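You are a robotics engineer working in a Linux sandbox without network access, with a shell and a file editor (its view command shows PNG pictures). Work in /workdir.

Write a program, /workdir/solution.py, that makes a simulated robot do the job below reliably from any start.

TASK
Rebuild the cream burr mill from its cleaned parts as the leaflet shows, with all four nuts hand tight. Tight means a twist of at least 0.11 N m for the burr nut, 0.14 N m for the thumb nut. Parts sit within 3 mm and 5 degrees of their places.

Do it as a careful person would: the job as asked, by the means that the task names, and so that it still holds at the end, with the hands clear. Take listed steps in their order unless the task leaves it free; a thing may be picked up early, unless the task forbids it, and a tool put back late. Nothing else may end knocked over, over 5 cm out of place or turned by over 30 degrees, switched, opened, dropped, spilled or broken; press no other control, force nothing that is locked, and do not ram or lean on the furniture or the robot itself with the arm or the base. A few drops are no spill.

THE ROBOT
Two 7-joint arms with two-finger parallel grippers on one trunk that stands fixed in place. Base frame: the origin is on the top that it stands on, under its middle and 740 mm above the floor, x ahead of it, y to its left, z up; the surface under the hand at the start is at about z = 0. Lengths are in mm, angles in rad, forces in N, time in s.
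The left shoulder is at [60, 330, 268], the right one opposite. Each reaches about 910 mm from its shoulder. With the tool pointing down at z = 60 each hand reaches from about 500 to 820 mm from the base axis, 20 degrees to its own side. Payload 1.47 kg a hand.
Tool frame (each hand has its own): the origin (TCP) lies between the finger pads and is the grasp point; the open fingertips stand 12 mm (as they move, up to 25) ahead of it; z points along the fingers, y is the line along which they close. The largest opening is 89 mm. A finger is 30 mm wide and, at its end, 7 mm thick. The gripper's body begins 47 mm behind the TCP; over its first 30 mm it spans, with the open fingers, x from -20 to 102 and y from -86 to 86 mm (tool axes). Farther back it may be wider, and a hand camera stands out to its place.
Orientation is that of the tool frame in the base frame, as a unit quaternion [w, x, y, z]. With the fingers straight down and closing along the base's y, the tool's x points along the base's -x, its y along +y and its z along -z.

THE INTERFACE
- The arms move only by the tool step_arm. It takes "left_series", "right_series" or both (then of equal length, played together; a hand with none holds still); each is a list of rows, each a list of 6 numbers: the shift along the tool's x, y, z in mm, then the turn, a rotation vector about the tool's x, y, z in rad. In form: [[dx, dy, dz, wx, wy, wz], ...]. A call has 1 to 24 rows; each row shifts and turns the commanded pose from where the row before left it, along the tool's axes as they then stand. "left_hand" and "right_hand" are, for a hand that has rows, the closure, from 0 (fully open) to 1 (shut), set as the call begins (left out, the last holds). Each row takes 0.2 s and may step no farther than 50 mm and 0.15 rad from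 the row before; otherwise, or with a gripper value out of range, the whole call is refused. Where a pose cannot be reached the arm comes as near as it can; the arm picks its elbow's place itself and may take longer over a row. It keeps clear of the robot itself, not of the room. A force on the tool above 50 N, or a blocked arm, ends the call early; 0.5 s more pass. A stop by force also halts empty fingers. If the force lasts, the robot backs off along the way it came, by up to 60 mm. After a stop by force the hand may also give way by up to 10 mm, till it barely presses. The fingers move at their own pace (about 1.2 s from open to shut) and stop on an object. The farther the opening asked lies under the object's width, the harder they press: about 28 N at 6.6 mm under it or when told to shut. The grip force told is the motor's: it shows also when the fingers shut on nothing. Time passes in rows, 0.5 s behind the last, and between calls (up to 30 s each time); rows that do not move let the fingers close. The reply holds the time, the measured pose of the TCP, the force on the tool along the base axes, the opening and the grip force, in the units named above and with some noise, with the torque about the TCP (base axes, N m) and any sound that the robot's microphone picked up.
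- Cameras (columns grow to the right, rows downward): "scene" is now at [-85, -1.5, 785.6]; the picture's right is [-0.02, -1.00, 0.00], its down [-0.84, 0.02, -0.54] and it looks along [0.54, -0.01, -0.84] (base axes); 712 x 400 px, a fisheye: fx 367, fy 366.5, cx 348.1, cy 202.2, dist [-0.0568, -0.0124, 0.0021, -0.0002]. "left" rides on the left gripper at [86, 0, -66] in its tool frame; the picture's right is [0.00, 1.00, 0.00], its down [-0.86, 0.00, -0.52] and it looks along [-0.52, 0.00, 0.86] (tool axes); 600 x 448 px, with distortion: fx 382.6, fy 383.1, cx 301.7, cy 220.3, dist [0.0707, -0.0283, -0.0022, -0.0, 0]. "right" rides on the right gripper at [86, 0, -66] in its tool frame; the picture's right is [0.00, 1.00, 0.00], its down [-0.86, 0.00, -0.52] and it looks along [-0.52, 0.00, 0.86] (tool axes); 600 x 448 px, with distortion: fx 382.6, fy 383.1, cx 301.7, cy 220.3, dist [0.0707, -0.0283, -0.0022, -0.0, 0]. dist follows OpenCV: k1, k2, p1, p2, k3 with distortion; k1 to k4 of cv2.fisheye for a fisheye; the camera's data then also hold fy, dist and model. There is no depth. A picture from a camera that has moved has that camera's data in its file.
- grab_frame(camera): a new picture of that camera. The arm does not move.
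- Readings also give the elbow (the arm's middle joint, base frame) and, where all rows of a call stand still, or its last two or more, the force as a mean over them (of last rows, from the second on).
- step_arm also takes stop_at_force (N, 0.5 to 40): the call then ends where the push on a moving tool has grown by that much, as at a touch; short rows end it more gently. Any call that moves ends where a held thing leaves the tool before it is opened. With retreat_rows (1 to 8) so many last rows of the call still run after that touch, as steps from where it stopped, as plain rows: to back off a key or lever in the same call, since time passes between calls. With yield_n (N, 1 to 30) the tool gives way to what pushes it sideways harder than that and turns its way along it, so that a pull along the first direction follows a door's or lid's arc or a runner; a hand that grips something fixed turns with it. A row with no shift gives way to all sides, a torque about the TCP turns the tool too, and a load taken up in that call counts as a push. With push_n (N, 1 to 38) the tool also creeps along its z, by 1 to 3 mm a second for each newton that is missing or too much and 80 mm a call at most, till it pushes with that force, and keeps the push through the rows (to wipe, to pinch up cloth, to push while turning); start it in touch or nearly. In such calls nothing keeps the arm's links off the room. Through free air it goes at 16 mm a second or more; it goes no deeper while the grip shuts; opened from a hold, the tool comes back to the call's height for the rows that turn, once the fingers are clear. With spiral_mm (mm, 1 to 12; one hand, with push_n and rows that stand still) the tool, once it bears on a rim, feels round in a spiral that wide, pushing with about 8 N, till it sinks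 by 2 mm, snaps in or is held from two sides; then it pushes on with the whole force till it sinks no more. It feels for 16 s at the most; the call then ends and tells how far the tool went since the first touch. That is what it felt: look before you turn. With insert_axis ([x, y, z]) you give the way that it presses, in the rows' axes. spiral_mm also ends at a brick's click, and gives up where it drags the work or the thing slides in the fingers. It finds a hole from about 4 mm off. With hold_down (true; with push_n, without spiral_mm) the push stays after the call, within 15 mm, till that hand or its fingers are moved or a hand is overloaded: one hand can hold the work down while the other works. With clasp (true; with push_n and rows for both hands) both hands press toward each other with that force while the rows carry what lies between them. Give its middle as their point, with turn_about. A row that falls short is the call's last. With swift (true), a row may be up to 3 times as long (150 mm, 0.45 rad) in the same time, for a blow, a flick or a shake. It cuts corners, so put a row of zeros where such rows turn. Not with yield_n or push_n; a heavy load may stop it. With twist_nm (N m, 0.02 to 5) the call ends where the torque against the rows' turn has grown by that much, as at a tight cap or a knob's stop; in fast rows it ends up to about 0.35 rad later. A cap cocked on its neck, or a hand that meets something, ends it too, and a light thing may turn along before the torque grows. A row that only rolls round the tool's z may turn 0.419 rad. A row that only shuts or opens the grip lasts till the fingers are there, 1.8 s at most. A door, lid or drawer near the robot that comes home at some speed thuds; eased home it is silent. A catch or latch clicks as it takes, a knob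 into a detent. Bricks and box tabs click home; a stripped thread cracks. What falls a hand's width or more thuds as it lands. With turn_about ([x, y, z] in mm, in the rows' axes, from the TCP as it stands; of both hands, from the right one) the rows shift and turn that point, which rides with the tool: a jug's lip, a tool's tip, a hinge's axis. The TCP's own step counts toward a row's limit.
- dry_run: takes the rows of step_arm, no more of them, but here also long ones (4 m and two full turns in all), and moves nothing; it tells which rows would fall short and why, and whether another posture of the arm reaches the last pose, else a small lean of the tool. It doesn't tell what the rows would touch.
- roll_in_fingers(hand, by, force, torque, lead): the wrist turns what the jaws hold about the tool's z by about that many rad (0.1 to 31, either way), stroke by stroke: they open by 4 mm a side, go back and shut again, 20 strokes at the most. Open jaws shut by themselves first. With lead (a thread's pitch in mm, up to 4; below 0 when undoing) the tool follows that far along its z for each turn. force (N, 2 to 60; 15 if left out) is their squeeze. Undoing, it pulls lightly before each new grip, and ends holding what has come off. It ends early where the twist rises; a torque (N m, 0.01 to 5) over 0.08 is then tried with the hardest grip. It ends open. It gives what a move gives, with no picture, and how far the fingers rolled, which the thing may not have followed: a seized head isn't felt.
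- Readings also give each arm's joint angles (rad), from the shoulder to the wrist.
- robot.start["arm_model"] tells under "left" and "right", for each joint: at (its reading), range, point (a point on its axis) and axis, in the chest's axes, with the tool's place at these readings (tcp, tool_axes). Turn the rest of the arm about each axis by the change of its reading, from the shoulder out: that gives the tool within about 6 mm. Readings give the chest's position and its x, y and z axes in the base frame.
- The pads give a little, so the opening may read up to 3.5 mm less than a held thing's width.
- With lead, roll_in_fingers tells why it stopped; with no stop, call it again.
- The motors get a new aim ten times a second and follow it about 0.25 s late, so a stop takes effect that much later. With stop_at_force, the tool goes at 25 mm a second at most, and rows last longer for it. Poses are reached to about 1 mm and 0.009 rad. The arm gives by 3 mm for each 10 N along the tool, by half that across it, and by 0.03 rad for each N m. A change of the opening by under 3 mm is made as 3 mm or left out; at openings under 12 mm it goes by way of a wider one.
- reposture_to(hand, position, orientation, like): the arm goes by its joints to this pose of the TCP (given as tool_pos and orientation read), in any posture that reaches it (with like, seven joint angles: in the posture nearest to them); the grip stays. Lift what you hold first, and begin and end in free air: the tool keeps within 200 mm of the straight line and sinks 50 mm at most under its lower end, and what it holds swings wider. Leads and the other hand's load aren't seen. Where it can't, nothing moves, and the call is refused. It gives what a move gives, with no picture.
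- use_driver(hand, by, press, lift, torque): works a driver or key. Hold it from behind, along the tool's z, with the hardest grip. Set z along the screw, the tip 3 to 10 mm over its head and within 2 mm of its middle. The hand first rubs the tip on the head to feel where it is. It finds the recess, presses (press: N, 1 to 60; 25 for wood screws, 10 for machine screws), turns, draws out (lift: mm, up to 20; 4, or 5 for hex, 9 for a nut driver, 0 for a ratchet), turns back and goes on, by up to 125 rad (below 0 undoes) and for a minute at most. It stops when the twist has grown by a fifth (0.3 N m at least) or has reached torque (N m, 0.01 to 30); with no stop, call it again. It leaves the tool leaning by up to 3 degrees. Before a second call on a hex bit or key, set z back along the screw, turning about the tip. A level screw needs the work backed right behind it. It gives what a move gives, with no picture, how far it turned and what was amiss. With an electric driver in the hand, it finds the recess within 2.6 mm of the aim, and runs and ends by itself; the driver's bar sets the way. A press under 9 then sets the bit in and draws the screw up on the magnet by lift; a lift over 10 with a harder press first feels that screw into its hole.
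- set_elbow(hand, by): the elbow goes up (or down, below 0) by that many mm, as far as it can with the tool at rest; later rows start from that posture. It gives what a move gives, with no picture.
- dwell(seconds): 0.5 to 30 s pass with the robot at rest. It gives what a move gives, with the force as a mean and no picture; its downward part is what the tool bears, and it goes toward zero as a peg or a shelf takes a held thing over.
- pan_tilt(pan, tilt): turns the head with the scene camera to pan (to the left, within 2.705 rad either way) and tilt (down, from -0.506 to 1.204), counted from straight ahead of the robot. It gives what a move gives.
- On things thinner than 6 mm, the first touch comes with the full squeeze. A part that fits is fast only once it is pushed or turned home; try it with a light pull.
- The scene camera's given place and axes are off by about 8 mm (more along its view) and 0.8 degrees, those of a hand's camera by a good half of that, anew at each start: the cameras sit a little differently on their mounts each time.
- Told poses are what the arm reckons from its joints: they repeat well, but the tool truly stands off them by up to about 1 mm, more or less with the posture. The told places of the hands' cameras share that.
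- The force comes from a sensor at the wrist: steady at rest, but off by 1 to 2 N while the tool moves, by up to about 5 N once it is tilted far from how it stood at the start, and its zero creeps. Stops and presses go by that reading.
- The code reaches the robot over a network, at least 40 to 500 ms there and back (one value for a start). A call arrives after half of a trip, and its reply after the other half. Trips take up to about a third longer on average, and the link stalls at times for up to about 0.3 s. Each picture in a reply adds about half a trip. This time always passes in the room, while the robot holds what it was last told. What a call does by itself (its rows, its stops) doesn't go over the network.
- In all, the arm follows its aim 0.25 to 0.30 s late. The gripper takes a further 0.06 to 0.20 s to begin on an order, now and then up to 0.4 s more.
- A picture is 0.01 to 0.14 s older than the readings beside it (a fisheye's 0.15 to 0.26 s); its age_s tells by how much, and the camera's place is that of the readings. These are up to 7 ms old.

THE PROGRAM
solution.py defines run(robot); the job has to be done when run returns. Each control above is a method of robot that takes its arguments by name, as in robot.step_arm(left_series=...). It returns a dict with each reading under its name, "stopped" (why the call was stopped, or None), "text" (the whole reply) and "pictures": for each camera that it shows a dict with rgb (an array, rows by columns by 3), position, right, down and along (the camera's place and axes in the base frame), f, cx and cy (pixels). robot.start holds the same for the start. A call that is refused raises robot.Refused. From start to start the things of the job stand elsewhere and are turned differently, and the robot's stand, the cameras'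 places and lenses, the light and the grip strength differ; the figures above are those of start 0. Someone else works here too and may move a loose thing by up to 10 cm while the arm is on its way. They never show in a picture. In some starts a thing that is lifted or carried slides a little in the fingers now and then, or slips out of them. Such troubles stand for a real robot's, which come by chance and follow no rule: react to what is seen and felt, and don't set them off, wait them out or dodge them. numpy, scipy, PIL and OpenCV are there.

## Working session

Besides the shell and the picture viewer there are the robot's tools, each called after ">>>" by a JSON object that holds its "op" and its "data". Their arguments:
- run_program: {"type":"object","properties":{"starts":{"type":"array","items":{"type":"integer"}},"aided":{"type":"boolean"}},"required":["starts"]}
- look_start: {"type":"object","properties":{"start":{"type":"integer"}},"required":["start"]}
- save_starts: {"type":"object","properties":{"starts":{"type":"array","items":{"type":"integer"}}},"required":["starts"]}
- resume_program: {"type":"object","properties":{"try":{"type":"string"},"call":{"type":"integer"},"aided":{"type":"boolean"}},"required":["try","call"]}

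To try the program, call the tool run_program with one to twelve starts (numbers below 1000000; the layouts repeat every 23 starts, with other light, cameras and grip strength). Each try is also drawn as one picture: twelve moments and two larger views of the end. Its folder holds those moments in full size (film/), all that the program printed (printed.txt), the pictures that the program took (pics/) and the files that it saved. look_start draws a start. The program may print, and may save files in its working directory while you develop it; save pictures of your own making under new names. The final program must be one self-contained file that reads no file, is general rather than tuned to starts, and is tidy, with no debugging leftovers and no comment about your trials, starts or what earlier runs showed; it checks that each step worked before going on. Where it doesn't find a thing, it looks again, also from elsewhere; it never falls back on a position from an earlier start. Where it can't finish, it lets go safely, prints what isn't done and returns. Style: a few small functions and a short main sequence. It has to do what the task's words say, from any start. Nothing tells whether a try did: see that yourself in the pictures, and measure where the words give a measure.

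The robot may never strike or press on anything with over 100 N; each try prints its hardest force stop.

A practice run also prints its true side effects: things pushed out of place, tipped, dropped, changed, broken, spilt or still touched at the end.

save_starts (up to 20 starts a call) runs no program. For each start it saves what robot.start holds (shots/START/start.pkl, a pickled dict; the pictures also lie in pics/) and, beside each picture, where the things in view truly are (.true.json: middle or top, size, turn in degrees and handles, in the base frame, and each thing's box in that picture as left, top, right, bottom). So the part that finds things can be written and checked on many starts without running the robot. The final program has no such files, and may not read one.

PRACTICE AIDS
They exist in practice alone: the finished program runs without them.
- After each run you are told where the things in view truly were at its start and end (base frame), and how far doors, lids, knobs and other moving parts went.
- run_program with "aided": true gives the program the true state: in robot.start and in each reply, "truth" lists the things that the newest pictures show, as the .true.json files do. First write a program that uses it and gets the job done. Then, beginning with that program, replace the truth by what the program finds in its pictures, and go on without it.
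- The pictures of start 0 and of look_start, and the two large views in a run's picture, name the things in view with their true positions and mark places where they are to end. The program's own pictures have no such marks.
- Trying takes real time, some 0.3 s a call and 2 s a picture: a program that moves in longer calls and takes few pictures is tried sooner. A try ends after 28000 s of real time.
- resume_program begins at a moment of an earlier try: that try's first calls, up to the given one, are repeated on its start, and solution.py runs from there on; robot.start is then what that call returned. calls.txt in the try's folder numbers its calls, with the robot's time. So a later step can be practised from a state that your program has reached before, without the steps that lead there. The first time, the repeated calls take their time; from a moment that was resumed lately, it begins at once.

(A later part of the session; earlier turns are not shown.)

```bash
cd /workdir && cat src/k_hand.py
```

```text
# ---------------------------------------------------------------- taking parts and setting them down

IN_FINGERS = np.array([0.7, 0.7, 1.0, 0.02, 0.02, 0.03])


def close_look(bot, hand, part):
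    """A picture of a part at the fingers, with what may stand before it."""
    picture = bot.look(hand)
    picture.blind = picture.covered([picture.fingers], 5)
    near = [t for t in [bot.mill] + bot.mounted + bot.loose
            if apart(t, part) < t.kind.radius + 90 and t.place[2] + t.kind.height > part.place[2]]
    picture.screens = [t for t in near if t.kind is not part.kind or apart(t, part) > 9]
    return picture


@contextmanager
def working(bot, reach, away=None):
    """Takes the hand to where its work begins; whatever happens then, it ends by drawing straight back as far."""
    hand, (start, axes) = reach.hand, tool_pose(reach.hand, reach.posture)
    away, there = -axes[:, 2] if away is None else away, False
    try:
        bot.go(hand, reach.posture, reach.thing.place)
        there = True
        yield
    except Blocked:
        bot.shunned[hand].append(reach.posture)
        raise
    finally:
        for _ in range(3 * there):
            here = bot.pose(hand)[0]
            if (start - here) @ away < 3 or not bot.slide(hand, here + (start - here) @ away * away, stop_at_force=10):
                break
            let_go(bot, hand)


def let_go(bot, hand):
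    bot.grip(hand, min(bot.gap(hand) + 8, 89))
    bot.grips[hand] = None


def squeeze(bot, hand, width, spare=0.0):
    bot.grip(hand, width - 9)
    if not -2.5 < bot.gap(hand) - width < 2.5 + spare:
        bot.grip(hand, max(width, bot.gap(hand)) + 8)
        bot.grips[hand] = None
        raise Trouble("it is not between the fingers")


def check_held(bot, hand):
    if not bot.grips[hand] or bot.now[f"{hand}_gripper_force"] < 5:
        bot.grips[hand] = None
        raise Trouble("it has slipped out of the fingers")


def verified(picture, seen, part):
    """What was seen in the part's stead, in that one of its like turns which is nearest to the part's."""
    if support(picture, seen)[0] < 0.12 or colour_match(picture, seen) < 0.002:
        raise Trouble("it is not where it was")
    period = 2 * PI / seen.kind.alike
    return seen.turned(np.round(wrap(part.yaw - seen.yaw) / period) * period)


def spotted(bot, hand, part, reach):
    """The part where the hand's camera shows it, within reach pixels of where it was thought to be."""
    picture = close_look(bot, hand, part)
    if support(picture, part)[1] < 0.3:
        return part
    yaws = (-0.2, 0.0, 0.2) if part.kind.fallen and part.kind.alike < 24 else None
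    return verified(picture, best_stance(picture, part, around(picture.project(part.middle), reach), yaws), part)


def examined(bot, hand, part):
    """How the part lies, from pictures on three sides: the camera circles it as the tool rolls."""
    back, on = free_sweep(bot, hand, [], (15,))
    pictures = []
    for angle in (back, on - back, -on):
        roll(bot, hand, angle, stop_at_force=10)
        pictures.append(close_look(bot, hand, part))
    seen = likeliest(pictures, part)
    return verified(max(pictures, key=lambda p: support(p, seen)[0]), seen, part)


def take(bot, part, reach):
    """Picks a part up from the table."""
    hand, seen, hold = reach.hand, reach.thing, reach.hold
    bot.last_seen, wide = part.place, opening(hold.gap(part.kind))
    bot.grip(hand, min(bot.gap(hand), wide))
    with working(bot, reach):
        bot.grip(hand, wide)
        bot.loose.remove(part)
        if part.kind.proper in bot.upset:
            seen = examined(bot, hand, seen)
        for back in (max(part.kind.height - (hold.tips or part.kind.tips), 10) + 8, 0.0):
            seen = spotted(bot, hand, seen, 10 if seen.kind.fallen else 25)
            if seen.kind is not part.kind or apart(seen, part) > 12 or abs(wrap(seen.yaw - reach.thing.yaw)) > 0.3:
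                bot.loose.append(seen)
                raise Misjudged("it stands otherwise than it seemed")
            position, axes = tool_for(seen, hold.grip(part.kind))
            bot.settle(hand, position - (back + 3) * axes[:, 2], axes)
        bot.slide(hand, position, axes, step=1.5, stop_at_force=4)
        seen = spotted(bot, hand, seen, 6)
        squeeze(bot, hand, hold.gap(part.kind), hold.spare)
        position, axes = bot.pose(hand)
        seen = replace(seen, place=seen.place + (position - seen.place) @ axes[:, 1] * axes[:, 1])
        with suppress(Trouble):
            seen = spotted(bot, hand, seen, 8)
        bot.holds(hand, seen)
    check_held(bot, hand)


def as_shown(picture, part):
    """The held part, moved where the picture clearly shows it so: slid in the fingers, tipped between them or spun."""
    across, pin, _ = picture.fingers.axes.T @ part.axes
    pads, drops = UP * (part.kind.tips + part.kind.height) / 2, np.arange(-6, max(part.kind.height - part.kind.tips, 10), 1.5)
    slid = [fitted(part.moved(np.r_[x * across - drop * UP, 0, 0, 0]), [picture], IN_FINGERS) for drop in drops for x in (-3, 0, 3)]
    tipped = [fitted(part.moved(np.r_[np.cross(pads, pin), pin] * angle), [picture], IN_FINGERS, (2.5, 1.5, 1.5))
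              for angle in np.r_[-6:0, 1:7] * 0.05 if part.kind.radius > 20]

    def likelihood(thing):
        shift = thing.middle - part.middle
        return support(picture, thing)[0] - 0.015 * min(np.linalg.norm(shift), 4) - 0.04 * (np.clip(shift[2], 0, 3) + (thing in tipped))

    best, unmoved = max(slid + tipped, key=likelihood), fitted(part, [picture], 0.15 * IN_FINGERS, (1.5, 1.5))
    if support(picture, best)[0] > max(0.22, 1.35 * support(picture, unmoved)[0] + 0.03):
        part = best
    spun = [fitted(part.turned(angle), [picture], IN_FINGERS) for angle in np.arange(-6, 7) * 0.05 if part.kind is CARRIER]
    best = max(spun, key=lambda thing: support(picture, thing)[0], default=part)
    return best if abs(wrap(best.yaw - part.yaw)) > 0.06 else part


def check_grip(bot, hand):
    """Makes sure that the part is still in the fingers and measures how it sits there; gives the picture."""
    check_held(bot, hand)
    picture = close_look(bot, hand, bot.held(hand))
    bot.holds(hand, as_shown(picture, bot.held(hand)))
    return picture


def lower(bot, hand, height, force=4):
    """Lowers the held part gently till it bears on something or its foot is at this height; gives its foot's height."""
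    bot.slide(hand, bot.pose(hand)[0] + (height - bot.held(hand).place[2]) * UP, step=1.5, stop_at_force=force)
    return bot.held(hand).place[2]


def bring(bot, hand, thing):
    """Moves the held part through free air till it stands as this thing does."""
    bot.settle(hand, *tool_for(thing, bot.grips[hand]))


def raised(thing, height):
    return replace(thing, place=np.r_[thing.place[:2], height])


def set_down(bot, reach):
    hand = reach.hand
    with working(bot, reach):
        check_held(bot, hand)
        bring(bot, hand, raised(reach.thing, 14.0))
        if lower(bot, hand, -7.0) > 10:
            raise Blocked("the spot on the table is not free")
        bot.loose.append(raised(reach.thing, 0.0))
        let_go(bot, hand)


def put_aside(bot, hand):
    """Sets what the hand holds down at a free spot."""
    check_held(bot, hand)
    for spot in free_spots(bot, bot.held(hand))[:60]:
        there = Thing(bot.grips[hand].kind, spot)
        leave = reach_table(bot, hand, None, there, 14.0, turns=np.arange(12) * PI / 6)
        if leave.cost < 2.5:
            return set_down(bot, leave)
    raise Trouble("there is no free spot for it")


def move_aside(bot, part):
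    reach = best_of(table_reaches(bot, part, leaning_holds(part.kind)))
    take(bot, part, reach)
    put_aside(bot, reach.hand)


def stand_up(bot, part):
    """Takes a fallen part with the hand leaning one way, and sets it down leaning the other.

    That is a little short of a quarter turn, and the part tips over the rest: from its side onto its foot.
    """
    hold = Hold(PI / 2, -4.5, 0.3, spare=10 * (part.kind.proper is CHUTE))
    reaches = table_reaches(bot, part, [hold])
    if not reaches:
        pick, put = required(relay(bot, table_reaches(bot, part, leaning_holds(part.kind)), hold))
        take(bot, part, pick)
        return set_down(bot, put)
    hand, itself = reaches[0].hand, part.kind.fallen
    take(bot, part, reaches[0])
    held, axes = bot.grips[hand], downward(0.0, -0.95).T
    foot, up = held.at(itself.place), axes[:, 2]
    lowest = min((held.at(prism.corners) @ up).min() for prism in part.kind.prisms)
    bot.grips[hand] = Thing(itself.kind, foot + (lowest - foot @ up) * up, axes)
    put_aside(bot, hand)


# ---------------------------------------------------------------- putting parts on the mill

NEAR_SEAT = np.array([3.0, 3.0, 3.0, 0.0, 0.0, 0.03])
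DIP_IN = np.array([  # a wide part's way into a close fit: shifts along and across its lean, height over the rim, lean
    (-2, 0, 5, 1), (-2, 0, 3, 1), (-2, 0, 1.5, 1), (-2, 0, 0.5, 1), (-2, 0, -0.3, 1),  # its low edge dips in
    (-1, 0, -0.3, 1), (0, 0.7, -0.3, 1), (0.8, -0.7, -0.3, 1), (1.3, 0, -0.3, 1), (1.3, 0, -0.5, 1),  # and meets the wall
    (1.3, 1, -1, 1), (1.3, 1, -1.3, 1), (1.3, -1, -1.7, 1), (1.3, -1, -2.1, 1), (1.3, 0.9, -2.5, 1), (1.2, 0.9, -3, 1),
    (1, -0.7, -3.5, 0.85), (0.6, 0, -4, 0.7), (0.2, 0, -4.5, 0.4), (0, 0, -5, 0.15), (0, 0, -5, 0)]) * (1, 1, 1, 0.07)


def screened(pictures, things):
    """Copies of the pictures that are blind where these things show."""
    copies = [copy(picture) for picture in pictures]
    for picture in copies:
        picture.blind = picture.blind | picture.covered(things, 8)
    return copies


def measure_mill(bot, pictures, near):
    """Measures where the mill stands, most exactly at a point in its own frame; it may have been pushed a little."""
    bare = screened(pictures, bot.mounted)
    mill = fitted(bot.mill, bare, NEAR_SEAT, (12, 8, 5, 3, 2, 1.5) if len(pictures) == 1 else (4, 2.5, 1.5))
    if support(bare[0], mill)[0] < 0.35:
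        pushed = [fitted(bot.mill.moved(np.r_[shift, 0, 0, angle]), bare[:1], 2 * NEAR_SEAT, (12, 8, 5, 3, 2, 1.5))
                  for shift in np.r_[[(0, 0, 0)], 10 * CIRCLE[::6], 20 * CIRCLE[3::6]] for angle in np.arange(-2, 3) * 0.12]
        mill = max([mill] + pushed, key=lambda thing: support(bare[0], thing)[0] + 0.08 * (thing is mill))
    if support(bare[0], mill)[0] < 0.17:
        raise Lost("the mill is not where it was")
    sight = mill.at(near) - bare[-1].camera()[0]  # along which a picture tells least
    bot.mill = replace(mill, place=mill.place - sight * mill.place[2] / min(sight[2], -50))
    bot.mill.place[2] = 0


def locate(bot, step, pictures):
    """The step's seat as the pictures show it."""
    measure_mill(bot, pictures, step.seat)
    seat = step.seated(bot.mill)
    if step.guide:
        guide = next(done.seated(bot.mill) for done in bot.done if done.kind is step.guide)
        clear = screened(pictures, [thing for thing in bot.mounted if thing.kind in (BURR_NUT, THUMB_NUT)])
        seen = best_shift(clear[0], guide, around(clear[0].project(guide.middle), 6))[1]
        seen = fitted(seen, clear, np.array([2, 2, 0.7, *[0.02 * (step.guide is TUBE)] * 2, 0.02]))
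        seat.place += seen.at(step.guide.height * UP) - guide.at(step.guide.height * UP)
    return seat


def shift_mill(bot, goal):
    """Takes the bare mill by its ring and moves it just over the table."""
    reach = best_of(table_reaches(bot, bot.mill, MILL_HOLDS))
    hand, ring = reach.hand, MILL.tips * UP
    bot.grip(hand, opening(MILL.width))
    with working(bot, reach):
        for back in (45.0, 0.0):
            measure_mill(bot, [bot.look(hand)], ring)
            position, axes = tool_for(bot.mill, reach.hold.grip(MILL))
            bot.settle(hand, position + back * UP, axes)
        squeeze(bot, hand, MILL.width)
        there = position + goal.place - bot.mill.place
        bot.follow(hand, [(point, axes) for point in np.r_[np.linspace(position, there, 14) + 3 * UP, [there + UP, there]]])
        bot.mill = raised(replace(bot.mill, place=bot.mill.place + bot.pose(hand)[0] - position), 0.0)
        bot.grip(hand, opening(MILL.width))
    measure_mill(bot, [bot.look(hand)], ring)


def aim(bot, hand, step, twist):
    """Brings the held part close over its seat, looking twice on the way; gives the seat."""
    pictures = []
    for above in (14.0, 4.0):
        pictures += screened([check_grip(bot, hand)], [bot.held(hand)])
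        seat = locate(bot, step, pictures).moved((0, -3.0 * (step.kind is CHUTE), 0, 0, 0, twist))
        if bot.held(hand).place[2] > step.entry + 30:
            bring(bot, hand, raised(seat, bot.held(hand).place[2]))
        bring(bot, hand, raised(seat, step.entry + above))
    return seat


def lay_against_face(bot, hand):
    """Brings the held part's back to just off the mill's front."""
    inward = bot.mill.axes[:, 1]
    if not bot.slide(hand, bot.pose(hand)[0] + 10 * inward, step=0.5, stop_at_force=3):
        raise Trouble("the mill's front was not felt")
    bot.slide(hand, bot.pose(hand)[0] - 0.7 * inward)


def dip_in(bot, hand, step, seat):
    """Starts a wide part in its close fit leaning, low edge first: set down flat it would catch on the rim and tip."""
    guide = next(done for done in bot.done if done.kind is step.guide)
    rim = seat.place + (guide.seat[2] + guide.kind.height - step.seat[2]) * UP
    low = unit(bot.pose(hand)[1][:, 0] * (1, 1, 0)) * (1 if bot.grips[hand].axes[0, 2] < 0 else -1)
    across, toward_wall = np.cross(UP, low), -low if step.kind.radius > guide.kind.radius else low
    poses = [tool_for(Thing(step.kind, rim + x * toward_wall + y * across + z * UP,
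                            Rotation.from_rotvec(lean * across).as_matrix() @ seat.axes), bot.grips[hand])
             for x, y, z, lean in DIP_IN]
    bot.settle(hand, *poses[0])
    alone = bot.weight(hand)
    bot.follow(hand, poses[1:], stop_at_force=14)
    check_grip(bot, hand)
    part = bot.held(hand)
    if part.place[2] + 25 * np.sin(part.tilt) > rim[2] - 1.2:
        bot.slide(hand, bot.pose(hand)[0] + 6 * UP, step=2)
        if not step.press or bot.weight(hand) < alone + 0.75:  # a push fit that lifts its guide has taken hold
            raise Trouble("it has caught on the rim")


def sink(bot, hand, step):
    """Lowers the part till it rests; where it binds the hand pushes, and on a rim it feels round for the way in."""
    aimed, halfway = bot.held(hand), (step.entry + step.rest) / 2
    down, foot = min(step.rest + 3.5, halfway), lower(bot, hand, step.rest - 5)
    stuck = foot > down
    for spiral in () if step.guide else (0, 3, 5):
        if foot < down or apart(bot.held(hand), aimed) > 5:
            break
        before, entered = foot, foot < step.entry - 6
        bot.call("step_arm", **{f"{hand}_series": [[0.0] * 6] * (6 if spiral else 3)}, push_n=8,
                 insert_axis=(-UP @ bot.pose(hand)[1]).tolist(), **{"spiral_mm": 3 if entered else spiral} if spiral else {})
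        foot = lower(bot, hand, step.rest - 5)
        if spiral and entered and foot > before - 2:
            break
    strayed = apart(bot.held(hand), aimed) > 5
    (check_grip if stuck else check_held)(bot, hand)
    if strayed or bot.held(hand).place[2] > halfway:
        raise Trouble("it does not go in")


def insert(bot, hand, step, twist):
    """Lowers the held part into its seat, and gives that; if it does not go in, lifts it and aims anew."""
    bot.at_seat = True
    for tries_left in (2, 1, 0):
        seat = aim(bot, hand, step, twist)
        try:
            if step.kind is CHUTE:
                lay_against_face(bot, hand)
            if step.guide:
                dip_in(bot, hand, step, seat)
            if step.press:
                lower(bot, hand, step.rest - 5, 8)
            else:
                sink(bot, hand, step)
            return seat
        except Trouble:
            if not tries_left or not bot.grips[hand] or bot.slide(
                    hand, bot.pose(hand)[0] + (step.entry + 20 - bot.held(hand).place[2]) * UP, step=5, stop_at_force=12):
                raise


def as_seated(picture, part, highest=9.0):
    """The part where the picture shows it on the mill: it may sit high or lean, and the carrier may have missed a stud."""
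    starts = [raised(part, part.place[2] + rise) for rise in np.arange(0, highest + 1, 3)]
    if part.kind is CARRIER:
        starts += [best_stance(picture, thing, around(picture.project(thing.middle), 25), (-0.2, 0.0, 0.2)) for thing in starts]
    tries = [fitted(thing.moved((0, 0, 0, *lean, 0)), [picture], np.array([1, 1, 2, 0.04, 0.04, 0.03]))
             for thing in starts for lean in np.r_[[(0, 0)], 0.05 * CIRCLE[::6, :2]]]
    return max(tries, key=lambda t: support(picture, t)[0])


def take_again(bot, hand, step, twist, hold):
    """Takes hold of a part that has been left on the mill, lowers it if it sits high, and gives its seat."""
    bot.grip(hand, step.kind.width + 10)
    seat = locate(bot, step, [bot.look(hand)]).turned(twist)
    part = raised(seat, as_seated(close_look(bot, hand, seat), seat, step.entry - step.seat[2]).place[2])
    position, axes = tool_for(part, hold.grip(step.kind))
    bot.settle(hand, np.r_[position[:2], bot.pose(hand)[0][2]], axes)
    bot.settle(hand, position, axes)
    squeeze(bot, hand, step.kind.width)
    bot.holds(hand, part)
    bot.at_seat = True
    if not step.press and part.place[2] > step.rest + 1.5:
        sink(bot, hand, step)
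    return seat


def press_home(bot, hand, step, seat):
    """Presses a push fit with the fingertips, harder each time, till the camera shows it home."""
    (gap, height), axes = step.press, bot.pose(hand)[1]
    upright, to_tool = downward(np.arctan2(-axes[0, 1], axes[1, 1])), fingertip(gap) * UP
    home = np.r_[seat.place[:2], step.seat[2] + height] + to_tool
    for tried, force in enumerate((24, 32, 38, None)):
        for _ in range(2):  # the first call may end where the part leaves the fingers
            bot.slide(hand, np.r_[bot.pose(hand)[0][:2], home[2] + 18], upright, step=5)
        bot.grip(hand, gap)
        seen = as_seated(close_look(bot, hand, seat), seat)
        if tried and seen.place[2] < step.seat[2] + 2 and seen.tilt < 0.05:
            return
        if not force:
            raise Trouble("it does not go home")
        top = seen.at(height * UP) + to_tool
        high_side = upright[:, 0] * np.clip(-150 * seen.axes[:, 2] @ upright[:, 0], -12, 12) * (step.kind is STOPPER and tried > 0)
        bot.settle(hand, top + high_side + 5 * UP, upright)
        way = np.r_[np.linspace(top + 4 * UP, home - 5 * UP, 16), home - np.outer(np.arange(6, 14), UP)]
        bot.follow(hand, [(point + high_side, upright) for point in way], stop_at_force=force)
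        if bot.gap(hand) > gap + 4:
            let_go(bot, hand)


def check_seat(bot, hand, step, twist):
    """Makes sure that the camera does not clearly show the part too high, askew or beside its seat."""
    picture = close_look(bot, hand, step.seated(bot.mill))
    measure_mill(bot, screened([picture], [step.seated(bot.mill)]), step.seat)
    part = step.seated(bot.mill).turned(twist)
    seen, right = as_seated(picture, part), fitted(part, [picture], np.array([1, 1, 0.5, 0.01, 0.01, 0.02]))
    if ((seen.middle[2] > part.middle[2] + 3 or seen.tilt > 0.1 or apart(seen, part) > 4)
            and support(picture, seen)[0] > max(0.25, 1.4 * support(picture, right)[0] + 0.05)):
        raise Trouble("it does not sit right")
    return seen, right


def fit(bot, reach, step):
    """Puts the held part in its seat; with an empty hand, finishes that for a part that was left there."""
    hand, twist, fresh = reach.hand, reach.thing.yaw - bot.mill.yaw, bot.grips[reach.hand] is not None
    with working(bot, reach, UP):
        seat = insert(bot, hand, step, twist) if fresh else take_again(bot, hand, step, twist, reach.hold)
        try:
            if step.twist and screw_down(bot, hand, step) < 0.75 * step.thread and fresh:
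                raise Trouble("it has come tight too soon")
        finally:
            let_go(bot, hand)
        if step.press:
            press_home(bot, hand, step, seat)
    check_seat(bot, hand, step, twist)
    bot.done.append(step)
    bot.at_seat = False


# ---------------------------------------------------------------- nuts

def free_sweep(bot, hand, touching, margins):
    """How far the tool may roll back and on from where it stands, with the first margin that leaves a good stroke."""
    q = bot.joints(hand)[None]
    for _ in range(24):
        q = np.vstack([rolled(hand, q[:1], -0.1), q, rolled(hand, q[-1:], 0.1)])
    clear = bot.space(hand, bot.gap(hand) + 8, touching).clearance(q, hand_low=True)
    for margin in margins:
        free = (joint_room(q) > 0.04) & (np.abs(q[:, 6]) < 2.9) & (clear > margin)
        back, on = -0.1 * np.argmin(np.r_[free[23::-1], 0]), 0.1 * np.argmin(np.r_[free[25:], 0])
        if on - back > 1.1:
            break
    return max(back, min(on - 2.4, -1.2)), min(on, max(back + 2.4, 1.2))


def roll(bot, hand, angle, pace=0.4, first=(), **options):
    """Rolls the tool about its z, clockwise from above; gives how far it went, and whether the twist stopped it."""
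    count, before = min(int(abs(angle) / pace) + 1, 22), bot.pose(hand)[1]
    rows = [*first] + [[0, 0, 0, 0, 0, angle / count]] * count
    stopped = bot.call("step_arm", **{f"{hand}_series": rows}, **options)["stopped"]
    if stopped and "torque" not in stopped:
        raise Blocked("the arm met something as the hand turned")
    return wrap(Rotation.from_matrix(before.T @ bot.pose(hand)[1]).as_rotvec()[2] - angle / 2) + angle / 2, stopped


def screw_down(bot, hand, step):
    """Turns a nut on till two strokes in a row meet more than the twist that it needs; gives how far down that took it."""
    kind, (back, on) = step.kind, free_sweep(bot, hand, [bot.mill] + bot.mounted, (12, *MARGINS, -3))
    if on - back < 0.5:
        raise Blocked("there is no room to turn it")
    end = bot.pose(hand)[0] + (step.seat[2] - bot.held(hand).place[2]) * UP
    angle, firm, idle, screwed = 0.0, 0, 0.0, 0.0
    while screwed < step.thread + 4 * step.lead:
        went, snug = (0.0, True) if firm else roll(bot, hand, on - angle, twist_nm=0.12)
        if snug:
            more, tight = roll(bot, hand, np.clip(on - angle - went, 0.05, 0.8), pace=0.04, twist_nm=step.twist + 0.06)
            tight = tight or abs(bot.now[f"{hand}_ft_torque"][2] - idle) > step.twist + 0.02
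            went, firm = went + more, firm + 1 if tight else 0
        to_end, sunk = end - bot.pose(hand)[0], max(went, 0.5) * step.lead / (2 * PI)
        if np.hypot(*to_end[:2]) > 4.5:
            raise Trouble("the hand has strayed from it")
        if firm == 2:
            return screwed
        screwed += sunk
        roll(bot, hand, back - angle - went, first=([0.0] * 6, [0, 0, np.clip(-to_end[2], 0, sunk), 0, 0, 0]),
             **{f"{hand}_hand": 1 - (kind.width + 8) / 89})
        angle, idle = back, bot.now[f"{hand}_ft_torque"][2]
        squeeze(bot, hand, kind.width)
    raise Trouble("it does not come tight")
```

```bash
cd /workdir && cat src/l_main.py && cat dev.py
```

```text
# ---------------------------------------------------------------- the job

def calibrate(bot, hand, pictures):
    """Measures how a hand's camera sits, taking more pictures with it as long as its fingers don't show well."""
    cells = table_cells(bot.room)
    cells = cells[np.linalg.norm((cells - SHOULDER[hand])[:, :2], axis=1) < 500]
    for _ in range(4):
        own = [picture for picture in pictures if picture.hand == hand]
        if len(own) >= 4:
            with suppress(Trouble):
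                bot.mount[hand][:] = mount_from_fingers(own)
                return
        pictures += photograph(bot, cells, hands=[hand])


def missing(bot):
    """The parts that are still to be put on and that are not known to be anywhere."""
    at_hand = Counter(thing.kind.proper for thing in bot.loose + list(filter(None, bot.grips.values())))
    return Counter(step.kind for step in STEPS if step not in bot.done) - at_hand


def look_for_parts(bot, pictures):
    for thing in bot.things:
        hide(pictures, thing)
    bot.loose += find_parts(pictures, bot.room, missing(bot), bot.things, bot.upset)


def survey(bot, pictures):
    """Finds the mill and all parts anew from these pictures, and takes more from elsewhere while any is missing."""
    if not pictures:
        raise Trouble("no hand gets a view of the table")
    bot.leaflet = bot.leaflet or find_large(LEAFLET, pictures, bot.room)
    hide(pictures, bot.leaflet)
    bot.mill = find_large(MILL, pictures, bot.room, bot.mill)
    bot.call("pan_tilt", pan=float(np.arctan2(bot.mill.place[1], bot.mill.place[0] + 85)), tilt=0.9)
    cells = table_cells(bot.room)
    for height, anew in ((400.0, False), (360.0, True), (320.0, False), (None, None)):
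        bot.loose = []
        look_for_parts(bot, pictures)
        bot.room.unknown = 45.0
        if not missing(bot) or not height:
            return
        pictures += photograph(bot, cells if anew else left_out(cells, pictures), height)


def recover(bot, kind, thorough):
    """Empties the hands and looks for what is missing: round where it was, then if need be all over the table."""
    places = [bot.last_seen] + [bot.pose(hand)[0] * (1, 1, 0) for hand in HANDS if bot.pose(hand)[0][2] < 400]
    for hand in HANDS:
        with suppress(Trouble):
            check_held(bot, hand)
            bot.at_seat = False
            put_aside(bot, hand)
    cells = table_cells(bot.room)
    if kind in missing(bot) and not bot.at_seat and bot.last_seen is not None:
        look_for_parts(bot, photograph(bot, cells[cdist(cells, places).min(1) < 140], 360.0))
    if thorough or not bot.at_seat and not any(part.kind.proper is kind for part in bot.loose):
        survey(bot, photograph(bot, cells))


def make_room(bot):
    """Shifts the mill a little if it stands so close to an arm's base that no hand gets at a seat or a part."""
    goal = roomier_place(bot)
    for _ in range(10):
        if apart(bot.mill, goal) < 8:
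            return
        part = next((part for part in bot.loose if distance_from(goal, [part]) < 20), None)
        with attempt(bot, (part or bot.mill).kind.proper, thorough=False):
            move_aside(bot, part) if part else shift_mill(bot, goal)


@contextmanager
def attempt(bot, kind, thorough):
    """If the work with this kind of part fails, makes things ready for another try."""
    try:
        yield
    except FAILURES as trouble:
        print(f"{kind.name}: {trouble}; trying again")
        bot.upset.add(kind)
        with suppress(*FAILURES):
            recover(bot, kind, thorough or isinstance(trouble, Lost))


def carry_out(bot, step):
    """Takes a part of the step's kind to its seat, by way of a spot on the table if need be."""
    for hand in HANDS:
        if bot.grips[hand]:
            put_aside(bot, hand)
    if bot.at_seat:
        bot.at_seat = False
        return fit(bot, best_of(seat_reaches(bot, step)), step)
    for _ in range(8):
        part = min((p for p in bot.loose if p.kind.proper is step.kind), key=lambda p: apart(p, bot.mill), default=None)
        if not part:
            raise Trouble("it is not to be seen")
        with suppress(Misjudged):
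            if neighbour := in_the_way(bot, part):
                move_aside(bot, neighbour)
            elif part.kind.fallen:
                stand_up(bot, part)
            else:
                pick, put = plan(bot, part, step)
                take(bot, part, pick)
                if put.thing.place[2] > 0:
                    return fit(bot, put, step)
                set_down(bot, put)
    raise Trouble("no hand gets it to its seat")


def assemble(bot):
    for step in STEPS[len(bot.done):]:
        bot.shunned = {hand: [] for hand in HANDS}
        for tries in range(1, 10):
            with attempt(bot, step.kind, thorough=tries % 4 == 0):
                carry_out(bot, step)
                break
        else:
            return


def run(robot):
    bot = Bot(robot)
    try:
        bot.room = Room(look_round(bot))
        pictures = photograph(bot, table_cells(bot.room))
        for hand in HANDS:
            calibrate(bot, hand, pictures)
        survey(bot, pictures)
        make_room(bot)
        assemble(bot)
    except FAILURES as trouble:
        print(trouble)
    for hand in HANDS:
        with suppress(Trouble):
            put_aside(bot, hand)
    with suppress(Trouble):
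        bot.go("left", bot.rest("left", FAR))
    left = [step.kind.name for step in STEPS if step not in bot.done]
    print("Not done: " + ", ".join(left) if left else "The mill is rebuilt.")


# ======== development harness (not part of the final program)
import pickle,time,base64,traceback,zlib
np.set_printoptions(precision=1,suppress=True,linewidth=200)
DEV={'n':0,'pics':[],'states':{},'truth':[],'tag':'','t0':time.time()}
LOG=open('log.txt','w');EV=open('ev.txt','w')
def ev(*a): print(DEV['n'],*a,file=EV,flush=True)
KINDS={k.name:k for k in (MILL,LEAFLET,CUP,CHUTE,SWEEPER,CONE,BURR_NUT,SPACER,CARRIER,THUMB_NUT,RING_BURR,TUBE,STOPPER)}
TNAME={'mill':'burr mill','stopper':'bean tube stopper'}
def kname(k): return k.name+('*%d'%stances(k.proper).index(k) if k.fallen else '')
KINDS.update({kname(k):k for k in FALLEN});KINDS.update({k.name+'*':k for k in FALLEN[::-1] if k.alike<24})
def pk(t): return t and (kname(t.kind),t.place.tolist(),t.axes.tolist())
def upk(t): return t and Thing(KINDS[t[0]],np.array(t[1]),np.array(t[2]))
def state(b): return dict(room={k:np.array(v).tolist() for k,v in b.room.__dict__.items()} if b.room else None,mount={h:b.mount[h].tolist() for h in HANDS},grips={h:pk(b.grips[h]) for h in HANDS},leaflet=pk(b.leaflet),mill=pk(b.mill),loose=[pk(t) for t in b.loose],done=[STEPS.index(s) for s in b.done],n=DEV['n'],at_seat=b.at_seat,upset=[k.name for k in b.upset],last_seen=None if b.last_seen is None else b.last_seen.tolist())
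def restore(b,s):
    b.room=Room.__new__(Room);b.room.__dict__.update({k:np.array(v) for k,v in s['room'].items()})
    for h in HANDS: b.mount[h][:]=s['mount'][h];b.grips[h]=upk(s['grips'][h])
    b.leaflet,b.mill,b.loose,b.done=upk(s['leaflet']),upk(s['mill']),[upk(t) for t in s['loose']],[STEPS[i] for i in s['done']];DEV['n']=s['n'];b.at_seat=s.get('at_seat',False);b.upset={KINDS[k] for k in s.get('upset',[])};b.last_seen=s.get('last_seen') and np.array(s['last_seen'])
def err(t):
    c=[x for x in DEV['truth'] if x['name']==TNAME.get(t.kind.name,t.kind.name)]
    if not c: return '-'
    m=t.at(t.kind.fallen.middle) if t.kind.fallen else t.at((0,{'mill':-33.3,'burr carrier':9}.get(t.kind.name,0),0));x=min(c,key=lambda x:np.hypot(*(np.array(x['centre'])-m)[:2]))
    e=(m-x['centre'])[:2]
    return f"e({e[0]:.1f},{e[1]:.1f},{t.place[2]-x['foot_top_z'][0]:.1f})"+(f" y{np.degrees(wrap((t.yaw-np.radians(x['yaw']))*t.kind.alike)/t.kind.alike):.1f}" if t.kind.alike<24 else '')+(f" TILT{x['tilt']}" if x['tilt'] else '')
_call=Bot.call
def call(b,c,**a):
    try: r=_call(b,c,**a)
    except Refusal as e: ev('REFUSED',str(e)[:150]);raise
    if c!='dry_run': DEV['n']+=1
    if r.get('truth') is not None and c=='grab_frame': DEV['truth']=r['truth']
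    h=a.get('hand') or a.get('camera') or ('left' if 'left_series' in a else 'right')
    args={k:(v if not k.endswith('series') else (len(v),np.round(np.sum(v,0),2).tolist())) for k,v in a.items() if k not in ('like','orientation','position','insert_axis')}
    extra=' | '.join(l for l in r['text'].split('\n') if not l.startswith(('left_','right_','chest','head','clock','taken')) and 'joints allow' not in l).replace('; the commanded pose is now the measured one','')
    if h in HANDS and c!='grab_frame':
        p=b.pose(h)[0];l=(p-b.mill.place)@b.mill.axes if b.mill and np.hypot(*(p-b.mill.place)[:2])<130 else p
        print(DEV['n'],b.now['clock'],c,args,np.array(l),'F',np.array(b.now[h+'_ft_force']),'Tz',b.now[h+'_ft_torque'][2],'gap',b.gap(h),b.now[h+'_gripper_force'],'q',np.round(b.joints(h),2).tolist(),extra,file=LOG,flush=True)
    else: print(DEV['n'],c,args,extra,file=LOG,flush=True)
    if 'heard' in extra or 'left the tool' in extra or 'fall short' in extra or 'out of reach' in extra or r.get('stopped') and not ('stop_at_force' in a or 'twist_nm' in a or 'spiral_mm' in a): ev('!',c,extra[:140])
    if c=='grab_frame':
        d=dict(r['pictures'][a['camera']]);d['rgb']=cv2.imencode('.png',d['rgb'])[1].tobytes()
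        DEV['pics'].append(dict(n=DEV['n'],tag=DEV['tag'],cam=a['camera'],data=d,now={k:v for k,v in b.now.items() if k not in('pictures','text')},state=state(b)))
    return r
Bot.call=call
def traced(name,before=None,after=None):
    f=globals()[name]
    def g(*a,**k):
        old=DEV['tag'];DEV['tag']=name;x=before(*a,**k) if before else None
        try: r=f(*a,**k)
        except Trouble as e: ev('  x',name,e);raise
        except Exception as e: ev('  x CRASH',name,traceback.format_exc()[-500:]);raise
        finally: DEV['tag']=old
        if after: after(x,r,*a,**k)
        return r
    globals()[name]=g
_support=support
def support(p,t): DEV['pic']=p;return _support(p,t)
def sup(t): return '%.2f/%.2f'%_support(DEV['pic'],t)
def b_carry(b,step): DEV['states'][DEV['n']]=state(b);ev('STEP',STEPS.index(step),step.kind.name,f"t={b.now['clock']:.0f} real={time.time()-DEV['t0']:.0f}")
traced('carry_out',b_carry)
traced('take',lambda b,p,r:ev(' take',r.hand,f'pitch {r.hold.pitch} cost {r.cost:.1f}',p.place[:2]),lambda x,_,b,p,r:ev(' took',b.gap(r.hand),b.now[r.hand+'_gripper_force'],b.grips[r.hand].place-r.hold.grip(p.kind).place))
traced('spotted',None,lambda x,r,b,h,p,*a,**k:ev('  spot'+'*'*bool(r.kind.fallen),f'{apart(r,p):.1f}',err(r),sup(r),f"c{colour_match(DEV['pic'],r):.2f}"))
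traced('examined',None,lambda x,r,b,h,p:ev('  exam',kname(p.kind),'->',kname(r.kind),f'{apart(r,p):.1f}',err(r),sup(r)))
traced('check_grip',lambda b,h:b.held(h),lambda x,r,b,h:(support(r,b.held(h)),ev('  grip',b.held(h).place-x.place,f't{np.degrees(b.held(h).tilt):.0f} s{np.degrees(wrap(b.held(h).yaw-x.yaw)):.0f}',err(b.held(h)),sup(b.held(h)))))
traced('locate',lambda b,*a:b.mill,lambda x,r,b,st,p:ev('  mill',b.mill.place-x.place,err(b.mill),sup(b.mill),'seat',r.place-st.seated(b.mill).place))
def inmill(b,h): return (b.held(h).place-b.mill.place)@b.mill.axes
traced('press_home',None,lambda x,r,b,h,s,p:ev('  pressed',round(b.pose(h)[0][2]-(s.seat[2]+s.press[1]+fingertip(s.press[0])),1),'F',np.array(b.now[h+'_ft_force'])))
traced('lower',None,lambda x,r,b,h,z,*a:ev('  lower',inmill(b,h) if z>0 else r,'F',np.array(b.now[h+'_ft_force'])))
traced('screw_down',lambda b,h,s:DEV['n'],lambda x,r,b,h,s:ev('  screwed',DEV['n']-x,'calls',round(r,1),'Tz',b.now[h+'_ft_torque'][2]))
traced('survey',None,lambda x,r,b,p:ev('survey',len(p),'pics, missing',[k.name for k in missing(b).elements()]))
traced('calibrate',None,lambda x,r,b,h,p:ev('mount',h,b.mount[h][:3],b.mount[h][3:]*1000))
traced('check_seat',None,lambda x,r,b,h,s,tw:(p:=s.seated(b.mill).turned(tw),support(DEV['last'],r[0]),ev('  seat',p.kind.name[:5],r[0].place-p.place,f't{np.degrees(r[0].tilt):.0f}',sup(r[0]),sup(r[1]),'true',err(p),'mill',err(b.mill))))
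traced('shift_mill',None,lambda x,r,b,g:ev('shifted',b.mill.place-g.place,err(b.mill)))
traced('look_for_parts',lambda b,p:len(b.loose),lambda x,r,b,p:len(b.loose)-x<4 and ev('found',len(p),[(pk(t)[0],err(t)) for t in b.loose[x:]]))
_cl=close_look
def close_look(*a): DEV['last']=_cl(*a);return DEV['last']
traced('as_seated',None,lambda x,r,p,t,*a:DEV['tag']=='press_home' and ev('   seen',r.place-t.place,f't{np.degrees(r.tilt):.0f}',err(r),sup(r)))
for name in ('take_again','stand_up','put_aside','move_aside','dip_in','sink','set_down','recover','fit','plan','photograph'): traced(name)
RESUME=None
_run=run
def run(robot):
    try:
        if RESUME:
            b=Bot(robot);restore(b,RESUME);globals().get('resumed',assemble)(b)
        else: _run(robot)
    except Trouble as e: ev('gave up',e)
    except Exception: ev(traceback.format_exc());print(traceback.format_exc()[-600:])
    finally:
        ev('TRUTH',[(t['name'],t['foot_top_z'],t['tilt']) for t in DEV['truth']]);ev('END',f"real={time.time()-DEV['t0']:.0f} cpu={time.process_time():.0f} rss={__import__('resource').getrusage(0).ru_maxrss//1000}")
        pickle.dump(DEV['pics'],open('pics.pkl','wb'));pickle.dump(DEV['states'],open('states.pkl','wb'))
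```

```bash
cd /workdir && ls runs | grep -E "^04[0-3]" | tr '\n' ' '
```

```text
040_start1 040_start13 040_start14 040_start15 040_start16 040_start17 040_start18 040_start19 040_start20 040_start21 040_start22 040_start5 041_start10 041_start12 041_start13 041_start14 041_start17 041_start19 041_start2 041_start21 041_start3 041_start4 041_start6 041_start7 042_start10 042_start11 042_start14 042_start15 042_start22 042_start3 042_start4 042_start5 042_start6 042_start7 042_start8 042_start9 043_start22 043_start23 043_start24 043_start25 043_start3 043_start35 043_start36 043_start38 043_start39 043_start7 043_start8 043_start9 
```

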